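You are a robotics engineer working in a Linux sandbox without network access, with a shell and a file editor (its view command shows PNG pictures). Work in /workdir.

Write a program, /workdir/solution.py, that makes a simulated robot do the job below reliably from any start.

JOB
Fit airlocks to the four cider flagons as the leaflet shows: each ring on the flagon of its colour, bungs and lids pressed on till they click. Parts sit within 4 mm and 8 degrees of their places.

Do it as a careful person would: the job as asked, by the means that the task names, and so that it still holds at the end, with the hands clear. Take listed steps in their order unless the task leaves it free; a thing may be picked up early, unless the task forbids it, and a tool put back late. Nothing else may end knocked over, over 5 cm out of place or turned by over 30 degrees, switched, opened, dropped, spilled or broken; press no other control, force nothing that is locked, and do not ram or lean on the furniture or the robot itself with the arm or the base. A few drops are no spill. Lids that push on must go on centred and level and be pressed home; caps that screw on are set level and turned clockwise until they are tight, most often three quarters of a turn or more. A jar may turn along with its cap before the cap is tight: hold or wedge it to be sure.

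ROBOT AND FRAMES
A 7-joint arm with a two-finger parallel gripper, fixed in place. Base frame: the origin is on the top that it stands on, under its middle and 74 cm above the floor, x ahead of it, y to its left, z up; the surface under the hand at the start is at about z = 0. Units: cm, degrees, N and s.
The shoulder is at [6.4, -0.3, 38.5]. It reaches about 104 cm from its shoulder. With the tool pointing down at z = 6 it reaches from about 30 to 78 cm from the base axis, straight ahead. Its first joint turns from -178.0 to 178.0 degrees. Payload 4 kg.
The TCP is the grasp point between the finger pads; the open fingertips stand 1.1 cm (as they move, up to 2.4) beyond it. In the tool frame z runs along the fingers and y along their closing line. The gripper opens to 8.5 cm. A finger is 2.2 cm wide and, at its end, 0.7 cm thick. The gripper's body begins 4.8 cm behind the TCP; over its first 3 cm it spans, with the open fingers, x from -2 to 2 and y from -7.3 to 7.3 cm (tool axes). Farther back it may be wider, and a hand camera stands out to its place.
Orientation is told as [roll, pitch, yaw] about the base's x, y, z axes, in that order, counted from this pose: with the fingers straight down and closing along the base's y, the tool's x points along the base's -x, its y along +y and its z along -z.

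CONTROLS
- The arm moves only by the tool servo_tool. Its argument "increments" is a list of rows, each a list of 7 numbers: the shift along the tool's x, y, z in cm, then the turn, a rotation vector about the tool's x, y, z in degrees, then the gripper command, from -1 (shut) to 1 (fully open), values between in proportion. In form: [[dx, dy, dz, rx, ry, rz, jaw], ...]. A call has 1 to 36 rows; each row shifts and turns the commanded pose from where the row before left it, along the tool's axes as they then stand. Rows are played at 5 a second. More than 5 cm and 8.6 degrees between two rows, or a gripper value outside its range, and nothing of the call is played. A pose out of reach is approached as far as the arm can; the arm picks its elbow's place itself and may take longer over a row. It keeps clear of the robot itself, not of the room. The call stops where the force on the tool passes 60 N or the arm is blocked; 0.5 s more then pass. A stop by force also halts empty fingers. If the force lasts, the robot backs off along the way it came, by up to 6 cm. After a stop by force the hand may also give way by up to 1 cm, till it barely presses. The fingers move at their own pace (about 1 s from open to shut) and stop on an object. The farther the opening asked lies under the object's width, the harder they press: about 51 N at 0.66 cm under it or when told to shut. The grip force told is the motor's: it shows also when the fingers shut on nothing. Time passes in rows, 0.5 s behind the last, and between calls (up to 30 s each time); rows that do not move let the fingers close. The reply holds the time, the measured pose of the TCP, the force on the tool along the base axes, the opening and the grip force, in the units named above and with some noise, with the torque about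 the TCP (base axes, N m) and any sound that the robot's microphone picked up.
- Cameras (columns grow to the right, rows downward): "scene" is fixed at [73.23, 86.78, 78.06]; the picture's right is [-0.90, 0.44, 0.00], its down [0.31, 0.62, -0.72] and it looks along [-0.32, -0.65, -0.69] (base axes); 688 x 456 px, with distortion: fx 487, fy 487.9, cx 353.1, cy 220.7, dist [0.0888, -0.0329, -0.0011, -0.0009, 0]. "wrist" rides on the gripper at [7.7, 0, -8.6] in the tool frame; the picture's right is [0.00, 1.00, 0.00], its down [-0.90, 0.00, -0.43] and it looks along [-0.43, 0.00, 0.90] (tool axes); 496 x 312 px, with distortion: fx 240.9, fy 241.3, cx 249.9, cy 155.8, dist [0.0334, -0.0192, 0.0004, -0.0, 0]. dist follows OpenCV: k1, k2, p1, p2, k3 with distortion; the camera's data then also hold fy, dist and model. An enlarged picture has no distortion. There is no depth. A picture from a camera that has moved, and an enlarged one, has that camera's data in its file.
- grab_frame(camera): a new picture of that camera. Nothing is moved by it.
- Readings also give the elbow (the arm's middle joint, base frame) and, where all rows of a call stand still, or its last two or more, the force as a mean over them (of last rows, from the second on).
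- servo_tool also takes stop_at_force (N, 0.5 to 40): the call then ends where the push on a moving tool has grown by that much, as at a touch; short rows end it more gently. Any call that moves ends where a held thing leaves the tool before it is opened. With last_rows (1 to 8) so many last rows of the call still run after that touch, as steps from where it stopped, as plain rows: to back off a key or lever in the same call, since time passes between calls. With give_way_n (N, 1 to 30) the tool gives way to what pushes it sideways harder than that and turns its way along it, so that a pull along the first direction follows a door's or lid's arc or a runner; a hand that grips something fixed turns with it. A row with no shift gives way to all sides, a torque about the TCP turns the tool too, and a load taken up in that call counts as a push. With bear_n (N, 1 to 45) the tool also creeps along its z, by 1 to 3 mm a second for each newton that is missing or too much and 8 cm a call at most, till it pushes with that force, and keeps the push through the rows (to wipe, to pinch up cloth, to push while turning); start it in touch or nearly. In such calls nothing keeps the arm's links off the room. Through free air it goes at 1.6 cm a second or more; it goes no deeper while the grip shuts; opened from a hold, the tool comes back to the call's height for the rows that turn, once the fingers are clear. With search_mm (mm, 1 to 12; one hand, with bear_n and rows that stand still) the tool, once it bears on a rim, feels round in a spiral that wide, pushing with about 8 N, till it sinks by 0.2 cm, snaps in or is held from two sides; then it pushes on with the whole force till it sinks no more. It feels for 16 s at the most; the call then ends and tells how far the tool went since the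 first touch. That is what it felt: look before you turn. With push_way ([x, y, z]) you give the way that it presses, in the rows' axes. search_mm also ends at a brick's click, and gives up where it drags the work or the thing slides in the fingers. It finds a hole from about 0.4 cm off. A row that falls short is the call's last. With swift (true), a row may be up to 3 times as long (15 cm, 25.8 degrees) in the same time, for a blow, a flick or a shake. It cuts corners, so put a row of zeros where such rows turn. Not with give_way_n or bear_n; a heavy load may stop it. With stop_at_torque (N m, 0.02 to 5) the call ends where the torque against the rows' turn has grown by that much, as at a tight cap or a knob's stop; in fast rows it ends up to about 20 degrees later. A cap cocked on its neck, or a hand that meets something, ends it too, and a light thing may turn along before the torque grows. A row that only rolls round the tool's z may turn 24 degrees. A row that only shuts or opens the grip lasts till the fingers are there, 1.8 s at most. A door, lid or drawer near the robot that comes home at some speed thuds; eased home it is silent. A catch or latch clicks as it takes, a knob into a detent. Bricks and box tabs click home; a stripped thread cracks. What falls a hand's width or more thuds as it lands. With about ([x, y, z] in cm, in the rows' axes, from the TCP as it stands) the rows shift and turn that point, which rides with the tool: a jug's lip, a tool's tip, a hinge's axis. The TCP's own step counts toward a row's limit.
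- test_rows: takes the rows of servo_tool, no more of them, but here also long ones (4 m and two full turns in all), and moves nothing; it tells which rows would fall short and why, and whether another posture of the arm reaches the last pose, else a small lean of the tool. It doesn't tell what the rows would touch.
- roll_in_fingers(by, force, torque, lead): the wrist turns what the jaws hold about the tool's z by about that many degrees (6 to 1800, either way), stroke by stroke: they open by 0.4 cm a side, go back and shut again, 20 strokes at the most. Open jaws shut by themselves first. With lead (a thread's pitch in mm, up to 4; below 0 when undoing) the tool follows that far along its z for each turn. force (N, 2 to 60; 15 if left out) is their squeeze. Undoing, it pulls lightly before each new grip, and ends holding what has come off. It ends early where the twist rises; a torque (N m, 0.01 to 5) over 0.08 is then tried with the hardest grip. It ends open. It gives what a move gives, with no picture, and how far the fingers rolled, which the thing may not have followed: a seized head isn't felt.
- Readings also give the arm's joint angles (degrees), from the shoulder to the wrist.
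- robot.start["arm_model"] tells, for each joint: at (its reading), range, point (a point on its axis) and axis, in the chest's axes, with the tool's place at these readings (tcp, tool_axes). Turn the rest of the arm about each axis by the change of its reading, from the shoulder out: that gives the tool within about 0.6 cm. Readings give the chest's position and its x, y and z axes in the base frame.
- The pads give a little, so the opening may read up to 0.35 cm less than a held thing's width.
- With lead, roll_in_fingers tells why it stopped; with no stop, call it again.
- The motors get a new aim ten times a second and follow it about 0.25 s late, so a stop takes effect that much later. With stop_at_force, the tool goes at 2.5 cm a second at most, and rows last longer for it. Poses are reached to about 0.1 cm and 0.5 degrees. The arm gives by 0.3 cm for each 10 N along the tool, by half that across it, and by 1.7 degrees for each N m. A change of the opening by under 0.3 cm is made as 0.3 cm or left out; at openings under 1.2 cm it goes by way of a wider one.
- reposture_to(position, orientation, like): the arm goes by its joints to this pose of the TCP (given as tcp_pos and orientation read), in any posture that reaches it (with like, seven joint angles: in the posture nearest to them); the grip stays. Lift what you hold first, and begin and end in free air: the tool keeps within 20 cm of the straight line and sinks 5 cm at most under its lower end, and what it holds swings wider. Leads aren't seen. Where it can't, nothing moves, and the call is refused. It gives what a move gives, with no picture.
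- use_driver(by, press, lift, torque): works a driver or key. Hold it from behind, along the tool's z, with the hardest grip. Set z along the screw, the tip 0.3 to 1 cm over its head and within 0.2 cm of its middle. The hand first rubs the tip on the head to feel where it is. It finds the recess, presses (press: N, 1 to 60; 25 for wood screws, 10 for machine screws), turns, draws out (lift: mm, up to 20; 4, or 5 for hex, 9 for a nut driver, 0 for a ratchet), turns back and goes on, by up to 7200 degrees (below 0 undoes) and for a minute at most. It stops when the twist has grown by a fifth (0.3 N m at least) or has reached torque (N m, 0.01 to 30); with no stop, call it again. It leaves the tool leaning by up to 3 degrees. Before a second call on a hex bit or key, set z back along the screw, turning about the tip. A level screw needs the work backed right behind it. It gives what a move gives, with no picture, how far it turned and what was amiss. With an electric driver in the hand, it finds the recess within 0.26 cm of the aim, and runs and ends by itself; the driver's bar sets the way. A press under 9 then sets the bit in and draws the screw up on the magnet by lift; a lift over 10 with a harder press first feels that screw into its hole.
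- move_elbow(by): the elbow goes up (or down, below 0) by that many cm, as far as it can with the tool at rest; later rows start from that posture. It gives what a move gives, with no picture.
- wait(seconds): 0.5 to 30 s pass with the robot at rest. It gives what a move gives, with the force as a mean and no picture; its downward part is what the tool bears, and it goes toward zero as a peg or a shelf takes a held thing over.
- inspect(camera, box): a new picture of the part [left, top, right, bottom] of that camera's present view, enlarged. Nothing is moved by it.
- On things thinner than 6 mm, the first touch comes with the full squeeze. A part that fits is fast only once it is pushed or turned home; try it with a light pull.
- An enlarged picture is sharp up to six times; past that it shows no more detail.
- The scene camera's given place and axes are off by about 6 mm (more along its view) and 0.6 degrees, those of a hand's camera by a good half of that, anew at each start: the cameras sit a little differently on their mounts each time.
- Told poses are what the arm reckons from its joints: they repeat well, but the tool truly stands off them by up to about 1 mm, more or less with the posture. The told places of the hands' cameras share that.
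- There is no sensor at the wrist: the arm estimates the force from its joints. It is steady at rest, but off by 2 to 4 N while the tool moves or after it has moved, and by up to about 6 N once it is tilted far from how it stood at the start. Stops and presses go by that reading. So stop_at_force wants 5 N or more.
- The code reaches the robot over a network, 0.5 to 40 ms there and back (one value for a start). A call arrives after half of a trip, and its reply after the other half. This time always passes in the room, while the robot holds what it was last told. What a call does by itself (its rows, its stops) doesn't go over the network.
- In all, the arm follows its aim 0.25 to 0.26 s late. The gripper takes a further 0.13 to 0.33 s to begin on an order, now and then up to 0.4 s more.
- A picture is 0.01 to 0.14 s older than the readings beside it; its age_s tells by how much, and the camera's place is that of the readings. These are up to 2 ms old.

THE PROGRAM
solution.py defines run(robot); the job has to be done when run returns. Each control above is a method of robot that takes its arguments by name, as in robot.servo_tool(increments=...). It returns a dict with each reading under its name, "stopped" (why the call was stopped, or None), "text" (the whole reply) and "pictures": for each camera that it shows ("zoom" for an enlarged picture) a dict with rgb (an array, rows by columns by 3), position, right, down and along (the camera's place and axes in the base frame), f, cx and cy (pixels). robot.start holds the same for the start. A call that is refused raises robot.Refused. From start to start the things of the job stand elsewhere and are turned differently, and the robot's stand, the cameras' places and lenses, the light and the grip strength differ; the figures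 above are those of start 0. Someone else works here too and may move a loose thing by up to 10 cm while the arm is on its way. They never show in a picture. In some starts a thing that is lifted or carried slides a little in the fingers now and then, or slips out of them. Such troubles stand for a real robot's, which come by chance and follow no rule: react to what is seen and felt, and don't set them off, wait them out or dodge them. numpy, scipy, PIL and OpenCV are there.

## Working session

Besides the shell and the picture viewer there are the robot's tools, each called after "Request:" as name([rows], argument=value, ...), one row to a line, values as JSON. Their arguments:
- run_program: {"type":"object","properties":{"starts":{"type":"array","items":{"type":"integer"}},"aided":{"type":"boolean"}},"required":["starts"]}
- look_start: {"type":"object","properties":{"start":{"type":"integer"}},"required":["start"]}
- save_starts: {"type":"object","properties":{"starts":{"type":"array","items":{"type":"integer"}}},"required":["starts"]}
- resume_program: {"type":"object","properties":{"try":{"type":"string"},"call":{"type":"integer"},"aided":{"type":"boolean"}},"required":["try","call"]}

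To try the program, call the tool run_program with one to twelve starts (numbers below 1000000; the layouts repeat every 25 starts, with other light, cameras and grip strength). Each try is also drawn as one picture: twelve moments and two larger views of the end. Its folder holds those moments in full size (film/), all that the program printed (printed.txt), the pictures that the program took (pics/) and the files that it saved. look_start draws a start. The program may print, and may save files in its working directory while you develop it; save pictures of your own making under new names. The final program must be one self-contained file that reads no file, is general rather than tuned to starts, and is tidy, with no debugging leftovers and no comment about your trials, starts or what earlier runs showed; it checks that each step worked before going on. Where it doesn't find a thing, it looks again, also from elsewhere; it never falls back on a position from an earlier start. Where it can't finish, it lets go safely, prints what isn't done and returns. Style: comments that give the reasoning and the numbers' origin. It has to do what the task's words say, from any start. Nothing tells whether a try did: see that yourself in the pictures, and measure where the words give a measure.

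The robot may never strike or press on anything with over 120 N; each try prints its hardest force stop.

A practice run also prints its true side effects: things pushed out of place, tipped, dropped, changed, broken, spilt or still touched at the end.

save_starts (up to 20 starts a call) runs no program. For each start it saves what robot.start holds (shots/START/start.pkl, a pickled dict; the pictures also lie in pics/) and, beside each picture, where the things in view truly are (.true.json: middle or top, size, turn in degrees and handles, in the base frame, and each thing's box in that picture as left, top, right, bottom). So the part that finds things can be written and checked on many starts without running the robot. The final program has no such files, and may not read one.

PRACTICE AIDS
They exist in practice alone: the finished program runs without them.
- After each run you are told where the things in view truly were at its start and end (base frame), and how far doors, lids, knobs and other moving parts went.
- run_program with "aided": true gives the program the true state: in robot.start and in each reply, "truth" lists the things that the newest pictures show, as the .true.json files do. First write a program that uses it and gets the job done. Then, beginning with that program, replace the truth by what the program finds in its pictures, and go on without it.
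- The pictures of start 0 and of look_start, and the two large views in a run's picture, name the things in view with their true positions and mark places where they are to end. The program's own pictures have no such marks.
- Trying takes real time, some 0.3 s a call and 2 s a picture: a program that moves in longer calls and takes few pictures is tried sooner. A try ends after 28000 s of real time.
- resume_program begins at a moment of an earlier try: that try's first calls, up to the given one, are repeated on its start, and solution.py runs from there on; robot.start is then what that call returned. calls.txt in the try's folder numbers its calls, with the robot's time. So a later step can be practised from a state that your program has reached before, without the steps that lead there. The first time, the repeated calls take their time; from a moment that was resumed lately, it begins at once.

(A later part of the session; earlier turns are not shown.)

Request:
run_program(starts=[3,6,8,9,10,11,12,30], aided=true)

```text
start 3: the program ran to its end; ended at 1381 s after 604 calls; force stops 0; side effects: ca bell2 on the floor; picture: runs/011_start3/film.png
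truly, at the start (base frame, cm): neck ring middle [35.1, -14.5, 0.6], turned 176.0 degrees; airlock cup middle [64.8, 8.4, 3.9], turned 128.0 degrees; float bell middle [66.9, 43.8, 1.7], turned -131.0 degrees; neck ring middle [35.7, 15.8, 0.6], turned 166.0 degrees; airlock cup middle [54.1, 40.0, 3.9], turned -172.0 degrees; float bell middle [41.2, 24.8, 1.7], turned -28.0 degrees; neck ring middle [30.7, -30.8, 0.6], turned -81.0 degrees; airlock cup middle [67.7, 33.8, 1.7], turned 22.0 degrees; float bell middle [55.2, 28.7, 1.7], turned -131.0 degrees; neck ring middle [57.6, 0.1, 0.6], turned 168.0 degrees; airlock cup middle [47.4, 29.7, 3.9], turned 52.0 degrees; float bell middle [50.0, -4.3, 1.7], turned 57.0 degrees; rubber bung middle [66.4, 50.1, 1.5], turned 56.0 degrees; airlock lid middle [54.6, -8.2, 0.7], turned 30.0 degrees; rubber bung middle [68.8, -2.5, 1.5], turned 93.0 degrees; airlock lid middle [27.4, -4.3, 0.7], turned -32.0 degrees
truly, at the end (base frame, cm): neck ring middle [61.7, 22.1, 11.0], turned -139.0 degrees; airlock cup middle [55.0, 15.4, 15.1], turned 135.0 degrees; float bell middle [65.8, 29.3, 1.1], turned 156.0 degrees; neck ring middle [55.0, 15.4, 11.0], turned 159.0 degrees; airlock cup middle [54.1, 40.0, 3.9], turned -172.0 degrees; float bell middle [-20.2, 109.3, -72.9], turned 33.0 degrees; neck ring middle [48.4, 8.7, 11.0], turned -20.0 degrees; airlock cup middle [61.6, 22.0, 15.1], turned -52.0 degrees; float bell middle [54.9, 15.5, 16.3], turned -145.0 degrees; neck ring middle [41.6, 2.2, 11.0], turned 168.0 degrees; airlock cup middle [48.3, 8.7, 15.1], turned 30.0 degrees; float bell middle [59.4, 8.7, 1.1], turned 147.0 degrees; rubber bung middle [48.3, 8.7, 12.4], turned -71.0 degrees; airlock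 lid middle [54.6, -8.2, 0.7], turned 30.0 degrees; rubber bung middle [74.6, 34.3, 1.6], turned -174.0 degrees; airlock lid middle [55.0, 15.4, 18.9], turned -2.0 degrees
Trying again: the part has left the fingers.
Trying again: the part has left the fingers.
Trying again: the bung isn't there.
Trying again: the bung isn't there.
Trying again: the bung isn't there.
Trying again: the bung isn't there.
Trying again: the bung isn't there.
Trying again: the bung isn't there.
Trying again: the bung isn't there.
Trying again: the bung isn't there.
Trying again: the bung isn't there.
Trying again: the bung isn't there.
Trying again: the bung isn't there.
Trying again: the bung isn't there.
Trying again: the bung isn't there.
Trying again: the bung isn't there.
Trying again: the part has left the fingers.
Trying again: the part has left the fingers.
Trying again: the part has left the fingers.
Trying again: the bell isn't as it was seen before.
Trying again: the bell isn't there.
Trying again: the bell isn't there.
Trying again: the bell isn't there.
Trying again: the bell isn't there.
Trying again: the bell isn't there.
Trying again: the bell isn't there.
Trying again: the bell isn't there.
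Trying again: the bell isn't as it was seen before.
Trying again: the bell isn't there.
Trying again: the bell isn't there.
Trying again: the bell isn't there.
Trying again: the bell isn't there.
Not done on the green flagon: bung, cup, bell, lid
Not done on the yellow flagon: bell, lid
Not done on the red flagon: bell, lid

start 6: the program ran to its end; ended at 2219 s after 858 calls; force stops 0; side effects: ca ring3 on the floor; picture: runs/011_start6/film.png
truly, at the start (base frame, cm): neck ring middle [37.4, 16.8, 0.6], turned 179.0 degrees; airlock cup middle [72.2, 39.8, 3.9], turned 75.0 degrees; float bell middle [26.4, -14.8, 1.7], turned 26.0 degrees; neck ring middle [16.5, -9.5, 0.6], turned -130.0 degrees; airlock cup middle [62.2, 42.0, 3.9], turned -145.0 degrees; float bell middle [51.7, -19.1, 1.7], turned -155.0 degrees; neck ring middle [21.1, -17.8, 0.6], turned -128.0 degrees; airlock cup middle [52.5, 23.2, 3.9], turned 4.0 degrees; float bell middle [60.5, 23.9, 1.7], turned 164.0 degrees; neck ring middle [21.1, -32.3, 0.6], turned -166.0 degrees; airlock cup middle [80.8, 9.6, 3.9], turned -27.0 degrees; float bell middle [47.6, -21.0, 1.7], turned 152.0 degrees; rubber bung middle [62.8, 3.5, 1.5], turned -135.0 degrees; airlock lid middle [21.3, 12.3, 0.7], turned 87.0 degrees; rubber bung middle [42.7, 31.6, 1.5], turned -154.0 degrees; airlock lid middle [47.9, -8.3, 0.7], turned 123.0 degrees
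truly, at the end (base frame, cm): neck ring middle [54.6, 14.9, 11.0], turned -43.0 degrees; airlock cup middle [56.3, 34.5, 1.7], turned -94.0 degrees; float bell middle [23.6, -14.0, 1.1], turned 77.0 degrees; neck ring middle [47.9, 8.3, 11.0], turned -85.0 degrees; airlock cup middle [47.9, 8.3, 15.1], turned -152.0 degrees; float bell middle [51.7, -19.1, 1.7], turned -155.0 degrees; airlock cup middle [54.5, 15.0, 15.1], turned -3.0 degrees; float bell middle [54.7, 15.0, 16.3], turned 154.0 degrees; neck ring middle [34.5, -5.0, 11.0], turned -37.0 degrees; airlock cup middle [73.2, 5.5, 1.7], turned -33.0 degrees; float bell middle [48.1, 8.4, 16.3], turned -166.0 degrees; rubber bung middle [20.6, 25.4, 1.6], turned 75.0 degrees; airlock lid middle [23.8, 12.1, 0.7], turned 83.0 degrees; rubber bung middle [32.3, 5.5, 1.6], turned -39.0 degrees; airlock lid middle [54.5, 15.0, 18.9], turned 150.0 degrees; rubber bung middle [54.5, 14.9, 12.4], turned 104.0 degrees
Trying again: the part has left the fingers.
Trying again: the part has left the fingers.
Trying again: the part has left the fingers.
Trying again: the part has left the fingers.
Trying again: the part has left the fingers.
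Trying again: the part has left the fingers.
No ring for the yellow flagon is to be found.
Trying again: the part has left the fingers.
Trying again: the part has left the fingers.
Trying again: the part has left the fingers.
Trying again: the bung isn't there.
Trying again: the bung isn't as it was seen before.
Trying again: the bung isn't there.
Trying again: the bung isn't there.
Trying again: the bung isn't there.
Trying again: the bung isn't there.
Trying again: the bung isn't there.
Trying again: the bung isn't there.
Trying again: the bung isn't there.
Trying again: the bung isn't there.
Trying again: the bung isn't there.
Trying again: the bung isn't there.
Trying again: the bung isn't as it was seen before.
Trying again: the part has left the fingers.
Trying again: the part has left the fingers.
Trying again: the cup isn't as it was seen before.
Trying again: the part has left the fingers.
Trying again: no clear way for the hand.
Trying again: no clear way for the hand.
Not done on the green flagon: bung, cup, bell, lid
Not done on the yellow flagon: ring, bung, cup, bell, lid

start 8: the program ran to its end; ended at 1553 s after 647 calls; force stops 0; side effects: ca lock1 on the floor; picture: runs/011_start8/film.png
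truly, at the start (base frame, cm): neck ring middle [53.3, -13.3, 0.6], turned 137.0 degrees; airlock cup middle [76.5, 43.4, 3.9], turned 72.0 degrees; float bell middle [73.1, 6.2, 1.7], turned 81.0 degrees; neck ring middle [19.3, -3.5, 0.6], turned -166.0 degrees; airlock cup middle [62.1, 5.8, 3.9], turned -138.0 degrees; float bell middle [67.6, 2.6, 1.7], turned 0.0 degrees; neck ring middle [45.7, 25.2, 0.6], turned 104.0 degrees; airlock cup middle [49.4, 33.6, 3.9], turned 136.0 degrees; float bell middle [57.0, 36.3, 1.7], turned -157.0 degrees; neck ring middle [46.8, -23.4, 0.6], turned 97.0 degrees; airlock cup middle [67.7, 33.6, 3.9], turned -34.0 degrees; float bell middle [40.7, -8.2, 1.7], turned 16.0 degrees; rubber bung middle [61.1, 40.0, 1.5], turned -99.0 degrees; airlock lid middle [40.1, -16.2, 0.7], turned -110.0 degrees; rubber bung middle [68.2, 42.5, 1.5], turned -179.0 degrees; airlock lid middle [24.6, -22.7, 0.7], turned -43.0 degrees
truly, at the end (base frame, cm): neck ring middle [61.4, 22.1, 11.0], turned -131.0 degrees; float bell middle [97.8, 14.2, 1.1], turned -69.0 degrees; neck ring middle [55.0, 15.3, 11.0], turned 104.0 degrees; airlock cup middle [41.7, 2.0, 15.1], turned 130.0 degrees; float bell middle [54.9, 15.1, 16.3], turned 14.0 degrees; neck ring middle [48.4, 8.6, 11.0], turned 81.0 degrees; airlock cup middle [56.9, 28.0, 1.7], turned 178.0 degrees; float bell middle [62.1, 34.6, 1.1], turned -91.0 degrees; neck ring middle [41.7, 2.1, 11.0], turned 127.0 degrees; airlock cup middle [55.0, 15.3, 15.1], turned -41.0 degrees; float bell middle [41.7, 2.0, 16.3], turned 36.0 degrees; rubber bung middle [65.2, 61.8, 1.6], turned 11.0 degrees; airlock lid middle [40.1, -16.2, 0.7], turned -110.0 degrees; rubber bung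 middle [54.9, 15.3, 12.4], turned 158.0 degrees; airlock lid middle [55.0, 15.3, 18.9], turned -20.0 degrees; rubber bung middle [41.6, 2.1, 12.4], turned 119.0 degrees
Trying again: there is less room round the blue ring than it seemed.
Trying again: the part has left the fingers.
Trying again: the part has left the fingers.
Trying again: the fingers can't get at the red ring.
Trying again: there is less room round the red ring than it seemed.
Trying again: the fingers can't get at the red ring.
Trying again: there is less room round the red ring than it seemed.
Trying again: the fingers can't get at the red ring.
Trying again: there is less room round the red ring than it seemed.
Trying again: the fingers can't get at the red ring.
Trying again: there is less room round the red ring than it seemed.
Trying again: the fingers can't get at the red ring.
Trying again: the part has left the fingers.
No ring for the red flagon is to be found.
Trying again: the part has left the fingers.
Trying again: the part has left the fingers.
Trying again: the part has left the fingers.
Trying again: the part has left the fingers.
Trying again: the part has left the fingers.
Trying again: the fingers can't get at the cup.
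Trying again: the fingers can't get at the cup.
Trying again: the fingers can't get at the cup.
Trying again: the fingers can't get at the cup.
Trying again: the fingers can't get at the cup.
Trying again: the fingers can't get at the cup.
Trying again: the fingers can't get at the cup.
Trying again: the fingers can't get at the cup.
Trying again: the fingers can't get at the cup.
Trying again: the fingers can't get at the cup.
Trying again: the fingers can't get at the cup.
Trying again: the fingers can't get at the cup.
Trying again: the part has left the fingers.
Trying again: the part has left the fingers.
Not done on the yellow flagon: cup, bell, lid
Not done on the red flagon: ring, bung, cup, bell, lid

start 9: the program ran to its end; ended at 1789 s after 742 calls; force stops 1, the hardest at 60 N; side effects: ca lid1 is still touched; picture: runs/011_start9/film.png
truly, at the start (base frame, cm): neck ring middle [33.9, -4.2, 0.6], turned 146.0 degrees; airlock cup middle [83.7, 29.2, 3.9], turned 21.0 degrees; float bell middle [48.0, 11.0, 1.7], turned -86.0 degrees; neck ring middle [44.2, -24.6, 0.6], turned 138.0 degrees; airlock cup middle [37.1, 43.3, 3.9], turned -108.0 degrees; float bell middle [26.1, 30.4, 1.7], turned -27.0 degrees; neck ring middle [21.0, 14.3, 0.6], turned -83.0 degrees; airlock cup middle [40.8, 30.5, 3.9], turned -43.0 degrees; float bell middle [24.2, 23.2, 1.7], turned -177.0 degrees; neck ring middle [31.2, -13.5, 0.6], turned 28.0 degrees; airlock cup middle [53.8, 8.6, 3.9], turned -143.0 degrees; float bell middle [45.4, 6.8, 1.7], turned 164.0 degrees; rubber bung middle [47.8, 47.6, 1.5], turned -33.0 degrees; airlock lid middle [14.4, 5.7, 0.7], turned 28.0 degrees; rubber bung middle [53.7, 43.4, 1.5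], turned -143.0 degrees; airlock lid middle [54.5, -0.3, 0.7], turned 12.0 degrees
truly, at the end (base frame, cm): neck ring middle [54.5, 29.0, 11.0], turned -178.0 degrees; airlock cup middle [54.5, 29.0, 15.1], turned 104.0 degrees; neck ring middle [47.9, 22.3, 11.0], turned -162.0 degrees; airlock cup middle [34.6, 9.1, 15.1], turned 150.0 degrees; float bell middle [34.7, 9.0, 16.3], turned -64.0 degrees; neck ring middle [41.2, 15.8, 11.0], turned -98.0 degrees; airlock cup middle [41.2, 15.8, 15.1], turned 65.0 degrees; float bell middle [22.3, 20.3, 1.1], turned 146.0 degrees; neck ring middle [34.7, 9.1, 11.0], turned 73.0 degrees; airlock cup middle [47.9, 22.4, 15.1], turned -149.0 degrees; float bell middle [41.2, 15.9, 16.3], turned 178.0 degrees; rubber bung middle [41.2, 15.8, 12.4], turned -50.0 degrees; airlock lid middle [34.6, 9.0, 23.9], turned -8.0 degrees; rubber bung middle [54.5, 29.1, 12.4], turned -158.0 degrees; airlock lid middle [54.5, -0.3, 0.7], turned 12.0 degrees; rubber bung middle [47.9, 22.4, 12.4], turned 122.0 degrees
Trying again: the part has left the fingers.
Trying again: the part has left the fingers.
Trying again: the part has left the fingers.
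Trying again: the cup doesn't go on.
Trying again: the cup isn't as it was seen before.
Trying again: the part has left the fingers.
Trying again: the cup doesn't go on.
Trying again: the part has left the fingers.
Trying again: the part has left the fingers.
Trying again: the bell isn't as it was seen before.
Trying again: the bell isn't as it was seen before.
Trying again: the bell isn't there.
Trying again: the bell isn't there.
Trying again: the bell isn't there.
Trying again: the bell isn't there.
Trying again: the bell isn't there.
Trying again: the bell isn't there.
Trying again: the bell isn't there.
Trying again: the bell isn't as it was seen before.
Trying again: the bell isn't as it was seen before.
Trying again: the bell isn't there.
Trying again: the bell isn't there.
Trying again: the bell isn't as it was seen before.
Trying again: the part has left the fingers.
Trying again: the part has left the fingers.
Trying again: the part has left the fingers.
Trying again: the lid doesn't go on.
CRASH

start 10: the program ran to its end; ended at 1918 s after 855 calls; force stops 0; side effects: ca lock4 on the floor; ca bell4 on the floor; picture: runs/011_start10/film.png
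truly, at the start (base frame, cm): neck ring middle [47.9, -25.4, 0.6], turned -149.0 degrees; airlock cup middle [73.2, 42.9, 3.9], turned 109.0 degrees; float bell middle [38.8, 18.5, 1.7], turned 108.0 degrees; neck ring middle [37.1, 26.7, 0.6], turned 111.0 degrees; airlock cup middle [56.5, 52.4, 3.9], turned -135.0 degrees; float bell middle [52.2, 2.4, 1.7], turned 83.0 degrees; neck ring middle [30.1, 22.3, 0.6], turned -141.0 degrees; airlock cup middle [86.9, 24.3, 3.9], turned -111.0 degrees; float bell middle [52.3, -4.9, 1.7], turned -103.0 degrees; neck ring middle [40.9, -15.0, 0.6], turned 76.0 degrees; airlock cup middle [63.6, 40.9, 3.9], turned 147.0 degrees; float bell middle [41.2, 36.2, 1.7], turned -152.0 degrees; rubber bung middle [54.3, 42.4, 1.5], turned -64.0 degrees; airlock lid middle [37.8, -4.7, 0.7], turned -28.0 degrees; rubber bung middle [65.4, 17.5, 1.5], turned -169.0 degrees; airlock lid middle [28.8, -10.6, 0.7], turned -46.0 degrees
truly, at the end (base frame, cm): 
Trying again: the part has left the fingers.
Trying again: the part has left the fingers.
Trying again: the part has left the fingers.
Trying again: the part has left the fingers.
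Trying again: the part has left the fingers.
Trying again: the part has left the fingers.
Trying again: the bung isn't there.
Trying again: the bung isn't as it was seen before.
Trying again: the bung isn't as it was seen before.
Trying again: the bung isn't there.
Trying again: the bung isn't there.
Trying again: the bung isn't as it was seen before.
Trying again: the bung isn't there.
Trying again: the bung isn't there.
Trying again: the bung isn't there.
Trying again: the bung isn't there.
Trying again: the bung isn't there.
Trying again: the bung isn't there.
Trying again: the bung isn't there.
Trying again: the bung isn't there.
Trying again: the part has left the fingers.
Trying again: the part has left the fingers.
Trying again: the part has left the fingers.
Trying again: the part has left the fingers.
Trying again: the part has left the fingers.
Trying again: the part has left the fingers.
Trying again: the part has left the fingers.
Trying again: the part has left the fingers.
Trying again: the part has left the fingers.
Trying again: the part has left the fingers.
Trying again: the lid doesn't go on.
Trying again: the part has left the fingers.
Trying again: the part has left the fingers.
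Not done on the green flagon: bung, cup, bell, lid
Not done on the yellow flagon: bung, cup, bell, lid

start 11: the program ran to its end; ended at 1392 s after 599 calls; force stops 0; side effects: none; picture: runs/011_start11/film.png
truly, at the start (base frame, cm): neck ring middle [23.4, -37.0, 0.6], turned -84.0 degrees; airlock cup middle [35.9, 25.5, 3.9], turned -56.0 degrees; float bell middle [63.3, 27.4, 1.7], turned 74.0 degrees; neck ring middle [35.3, -24.2, 0.6], turned -12.0 degrees; airlock cup middle [72.5, 29.2, 3.9], turned -172.0 degrees; float bell middle [20.2, -11.8, 1.7], turned 160.0 degrees; airlock cup middle [53.2, 26.5, 3.9], turned 117.0 degrees; float bell middle [33.7, 15.5, 1.7], turned 19.0 degrees; neck ring middle [22.0, -1.2, 0.6], turned -8.0 degrees; airlock cup middle [49.7, 33.0, 3.9], turned -155.0 degrees; float bell middle [41.5, -16.7, 1.7], turned -4.0 degrees; rubber bung middle [53.9, 36.8, 1.5], turned -41.0 degrees; airlock lid middle [15.9, 9.3, 0.7], turned -90.0 degrees; rubber bung middle [42.8, 21.7, 1.5], turned 91.0 degrees; airlock lid middle [49.3, -8.5, 0.7], turned -29.0 degrees; rubber bung middle [76.7, 9.1, 1.5], turned -12.0 degrees
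truly, at the end (base frame, cm): neck ring middle [51.1, 11.3, 11.0], turned 7.0 degrees; airlock cup middle [29.0, 34.4, 1.7], turned -142.0 degrees; float bell middle [51.1, 11.4, 16.3], turned 68.0 degrees; neck ring middle [44.4, 4.7, 11.0], turned -20.0 degrees; airlock cup middle [51.0, 11.4, 15.1], turned 180.0 degrees; float bell middle [44.3, 4.7, 16.3], turned 172.0 degrees; neck ring middle [52.4, -6.7, 1.3], turned -126.0 degrees; airlock cup middle [44.3, 4.7, 15.1], turned 95.0 degrees; float bell middle [33.7, 15.5, 1.7], turned 19.0 degrees; neck ring middle [31.1, -8.5, 11.0], turned -23.0 degrees; airlock cup middle [49.7, 33.0, 3.9], turned -155.0 degrees; float bell middle [41.5, -16.7, 1.7], turned -4.0 degrees; rubber bung middle [44.3, 4.7, 12.4], turned -71.0 degrees; airlock lid middle [51.0, 11.4, 18.9], turned -16.0 degrees; rubber bung middle [40.3, 31.2, 1.6], turned -129.0 degrees; airlock lid middle [49.3, -8.5, 0.7], turned -29.0 degrees
Trying again: the fingers met something by the red ring.
Trying again: the part has left the fingers.
Trying again: the part has left the fingers.
Trying again: the part has left the fingers.
Trying again: the part has left the fingers.
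Trying again: the fingers can't get at the yellow ring.
Trying again: the fingers can't get at the yellow ring.
Trying again: the fingers can't get at the yellow ring.
Trying again: the fingers can't get at the yellow ring.
Trying again: the fingers can't get at the yellow ring.
Trying again: the fingers can't get at the yellow ring.
Trying again: the fingers can't get at the yellow ring.
Trying again: the fingers can't get at the yellow ring.
Trying again: the fingers can't get at the yellow ring.
Trying again: the fingers can't get at the yellow ring.
Trying again: the fingers can't get at the yellow ring.
Trying again: the part has left the fingers.
Trying again: the part has left the fingers.
Trying again: the fingers can't get at the bung.
Trying again: the fingers can't get at the bung.
Trying again: the fingers can't get at the bung.
Trying again: the fingers can't get at the bung.
Trying again: the fingers can't get at the bung.
Trying again: the fingers can't get at the bung.
Trying again: the fingers can't get at the bung.
Trying again: the fingers can't get at the bung.
Trying again: the fingers can't get at the bung.
Trying again: the fingers can't get at the bung.
Trying again: the fingers can't get at the bung.
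Trying again: the fingers can't get at the bung.
Trying again: the fingers can't get at the bung.
Trying again: the fingers can't get at the bung.
Not done on the green flagon: bung, cup, bell, lid
Not done on the yellow flagon: ring, bung, cup, bell, lid

start 12: the program ran to its end; ended at 1379 s after 581 calls; force stops 0; side effects: none; picture: runs/011_start12/film.png
truly, at the start (base frame, cm): neck ring middle [43.1, -13.8, 0.6], turned 50.0 degrees; airlock cup middle [51.7, 26.8, 3.9], turned -70.0 degrees; float bell middle [47.5, 18.4, 1.7], turned 1.0 degrees; neck ring middle [17.8, 1.2, 0.6], turned -45.0 degrees; airlock cup middle [57.7, -7.5, 3.9], turned -36.0 degrees; float bell middle [64.2, -3.3, 1.7], turned 98.0 degrees; neck ring middle [31.5, -24.4, 0.6], turned -168.0 degrees; airlock cup middle [77.3, 2.2, 3.9], turned 102.0 degrees; float bell middle [54.4, -0.1, 1.7], turned 159.0 degrees; neck ring middle [33.7, -33.4, 0.6], turned 135.0 degrees; airlock cup middle [69.5, 19.9, 3.9], turned -130.0 degrees; float bell middle [37.6, -17.7, 1.7], turned -56.0 degrees; rubber bung middle [42.5, 24.0, 1.5], turned -13.0 degrees; airlock lid middle [42.5, -24.0, 0.7], turned 37.0 degrees; rubber bung middle [49.6, -8.5, 1.5], turned 10.0 degrees; airlock lid middle [15.2, -27.5, 0.7], turned 111.0 degrees
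truly, at the end (base frame, cm): neck ring middle [47.5, 7.9, 11.0], turned 80.0 degrees; airlock cup middle [51.3, 27.0, 3.9], turned -75.0 degrees; float bell middle [25.2, 23.3, 1.7], turned 123.0 degrees; neck ring middle [40.9, 1.3, 11.0], turned -45.0 degrees; airlock cup middle [47.5, 7.9, 15.1], turned -1.0 degrees; neck ring middle [34.2, -5.5, 11.0], turned -116.0 degrees; airlock cup middle [40.8, 1.2, 15.1], turned 106.0 degrees; float bell middle [26.2, -36.3, 1.0], turned 0.0 degrees; neck ring middle [-2.0, -19.6, 2.7], turned 36.0 degrees; airlock cup middle [34.2, -5.4, 15.1], turned -159.0 degrees; float bell middle [40.4, -18.5, 1.1], turned 85.0 degrees; rubber bung middle [34.2, -5.4, 12.4], turned -58.0 degrees; airlock lid middle [47.5, 7.9, 18.9], turned 83.0 degrees; rubber bung middle [47.4, 7.8, 12.4], turned 33.0 degrees; airlock lid middle [30.7, -24.7, 0.7], turned 36.0 degrees; rubber bung middle [40.8, 1.2, 12.4], turned -14.0 degrees
Trying again: the part has left the fingers.
Trying again: the part has left the fingers.
No ring for the green flagon is to be found.
Trying again: the part has left the fingers.
Trying again: the part has left the fingers.
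Trying again: the part has left the fingers.
Trying again: the part has left the fingers.
Trying again: the part has left the fingers.
Trying again: the bell isn't there.
Trying again: the bell isn't as it was seen before.
Trying again: the bell isn't as it was seen before.
Trying again: the bell isn't there.
Trying again: the bell isn't there.
Trying again: the bell isn't as it was seen before.
Trying again: the bell isn't as it was seen before.
Trying again: the bell isn't as it was seen before.
Trying again: the bell isn't as it was seen before.
Trying again: the bell isn't as it was seen before.
Trying again: the bell isn't as it was seen before.
Trying again: the bell isn't as it was seen before.
Trying again: the bell doesn't go on.
Trying again: the part has left the fingers.
Trying again: the part has left the fingers.
Trying again: the part has left the fingers.
Not done on the green flagon: ring, bung, cup, bell, lid
Not done on the yellow flagon: bell, lid
Not done on the blue flagon: bell, lid

start 30: the program ran to its end; ended at 1546 s after 717 calls; force stops 0; side effects: none; picture: runs/011_start30/film.png
truly, at the start (base frame, cm): neck ring middle [43.0, -14.9, 0.6], turned 125.0 degrees; airlock cup middle [84.6, 3.5, 3.9], turned -156.0 degrees; float bell middle [28.9, 16.9, 1.7], turned -14.0 degrees; neck ring middle [21.4, -17.5, 0.6], turned 176.0 degrees; airlock cup middle [54.3, -0.8, 3.9], turned 55.0 degrees; float bell middle [53.9, 20.4, 1.7], turned -56.0 degrees; neck ring middle [17.4, 2.9, 0.6], turned -87.0 degrees; airlock cup middle [75.9, 25.7, 1.7], turned 134.0 degrees; float bell middle [47.8, -20.4, 1.7], turned -51.0 degrees; neck ring middle [14.1, -29.8, 0.6], turned 28.0 degrees; airlock cup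 middle [60.5, -5.3, 3.9], turned -152.0 degrees; float bell middle [43.3, -5.9, 1.7], turned 152.0 degrees; rubber bung middle [58.2, 31.9, 1.5], turned -145.0 degrees; airlock lid middle [19.6, -7.8, 0.7], turned 66.0 degrees; rubber bung middle [48.2, 31.2, 1.5], turned 103.0 degrees; airlock lid middle [49.3, -8.9, 0.7], turned 176.0 degrees
truly, at the end (base frame, cm): neck ring middle [51.1, 11.3, 11.0], turned 163.0 degrees; airlock cup middle [78.1, 9.2, 1.7], turned -132.0 degrees; float bell middle [44.5, 4.7, 16.3], turned -49.0 degrees; neck ring middle [44.4, 4.7, 11.0], turned -163.0 degrees; airlock cup middle [51.0, 11.4, 15.1], turned 72.0 degrees; float bell middle [58.8, 23.7, 1.1], turned 178.0 degrees; neck ring middle [37.8, -1.9, 11.0], turned -102.0 degrees; airlock cup middle [44.3, 4.7, 15.1], turned -58.0 degrees; float bell middle [42.9, -7.3, 1.0], turned 167.0 degrees; neck ring middle [31.0, -8.7, 11.0], turned -167.0 degrees; airlock cup middle [37.7, -1.9, 15.1], turned -165.0 degrees; float bell middle [37.9, -1.9, 16.3], turned 161.0 degrees; rubber bung middle [51.0, 11.4, 12.4], turned -158.0 degrees; airlock lid middle [19.6, -7.8, 0.7], turned 66.0 degrees; rubber bung middle [44.3, 4.7, 12.4], turned 74.0 degrees; airlock lid middle [44.3, 4.7, 18.9], turned -165.0 degrees
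Trying again: the part has left the fingers.
Trying again: the part has left the fingers.
Trying again: the bung isn't there.
Trying again: the bung isn't there.
Trying again: the bung isn't there.
Trying again: the bung isn't there.
Trying again: the bung isn't there.
Trying again: the bung isn't there.
Trying again: the bung isn't there.
Trying again: the bung isn't there.
Trying again: the bung isn't there.
Trying again: the bung isn't there.
Trying again: the bung isn't there.
Trying again: the bung isn't there.
Trying again: the bung isn't there.
Trying again: the bung isn't there.
Trying again: the bung isn't there.
Trying again: the part has left the fingers.
Trying again: the part has left the fingers.
Trying again: the cup isn't as it was seen before.
Trying again: the fingers didn't get the bell.
Trying again: the part has left the fingers.
Trying again: the part has left the fingers.
Trying again: the bell isn't there.
Trying again: the bell isn't as it was seen before.
Trying again: the bell isn't there.
Trying again: the bell isn't as it was seen before.
Trying again: the bell isn't as it was seen before.
Trying again: the bell isn't there.
Trying again: the bell isn't there.
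Trying again: the bell isn't there.
Trying again: the bell isn't there.
Trying again: the bell isn't there.
Trying again: the bell isn't there.
Trying again: the bell isn't there.
Trying again: the bell isn't there.
Trying again: the part has left the fingers.
Trying again: the fingers didn't get the lid.
Not done on the green flagon: bung, cup, bell, lid
Not done on the red flagon: bell, lid
```

```bash
cd /workdir && wc -l src/*.py dev/*.py && cat dev/build.sh
```

```text
    65 src/0_head.py
    59 src/1_shapes.py
   260 src/2_arm.py
   330 src/3_vision.py
   151 src/4_bench.py
   276 src/5_parts.py
   103 src/6_plan.py
   408 src/7_job.py
    56 dev/base.py
    23 dev/cam.py
    24 dev/drop.py
    42 dev/exp1.py
    25 dev/gather.py
    27 dev/gather2.py
    27 dev/geo.py
  1691 dev/good_010.py
    51 dev/hooks.py
    14 dev/logs.py
    13 dev/mont.py
    20 dev/replay.py
  1652 dev/sol.py
    22 dev/t_acc.py
    40 dev/t_plan.py
    21 dev/t_plan2.py
    23 dev/t_spot.py
    25 dev/t_survey.py
     8 dev/truth.py
     8 dev/v.py
  5464 total
#!/bin/bash
cd /workdir; cat src/[0-9]*.py "$@" > solution.py; python3 -m py_compile solution.py; cat src/[0-9]*.py > dev/sol.py
```

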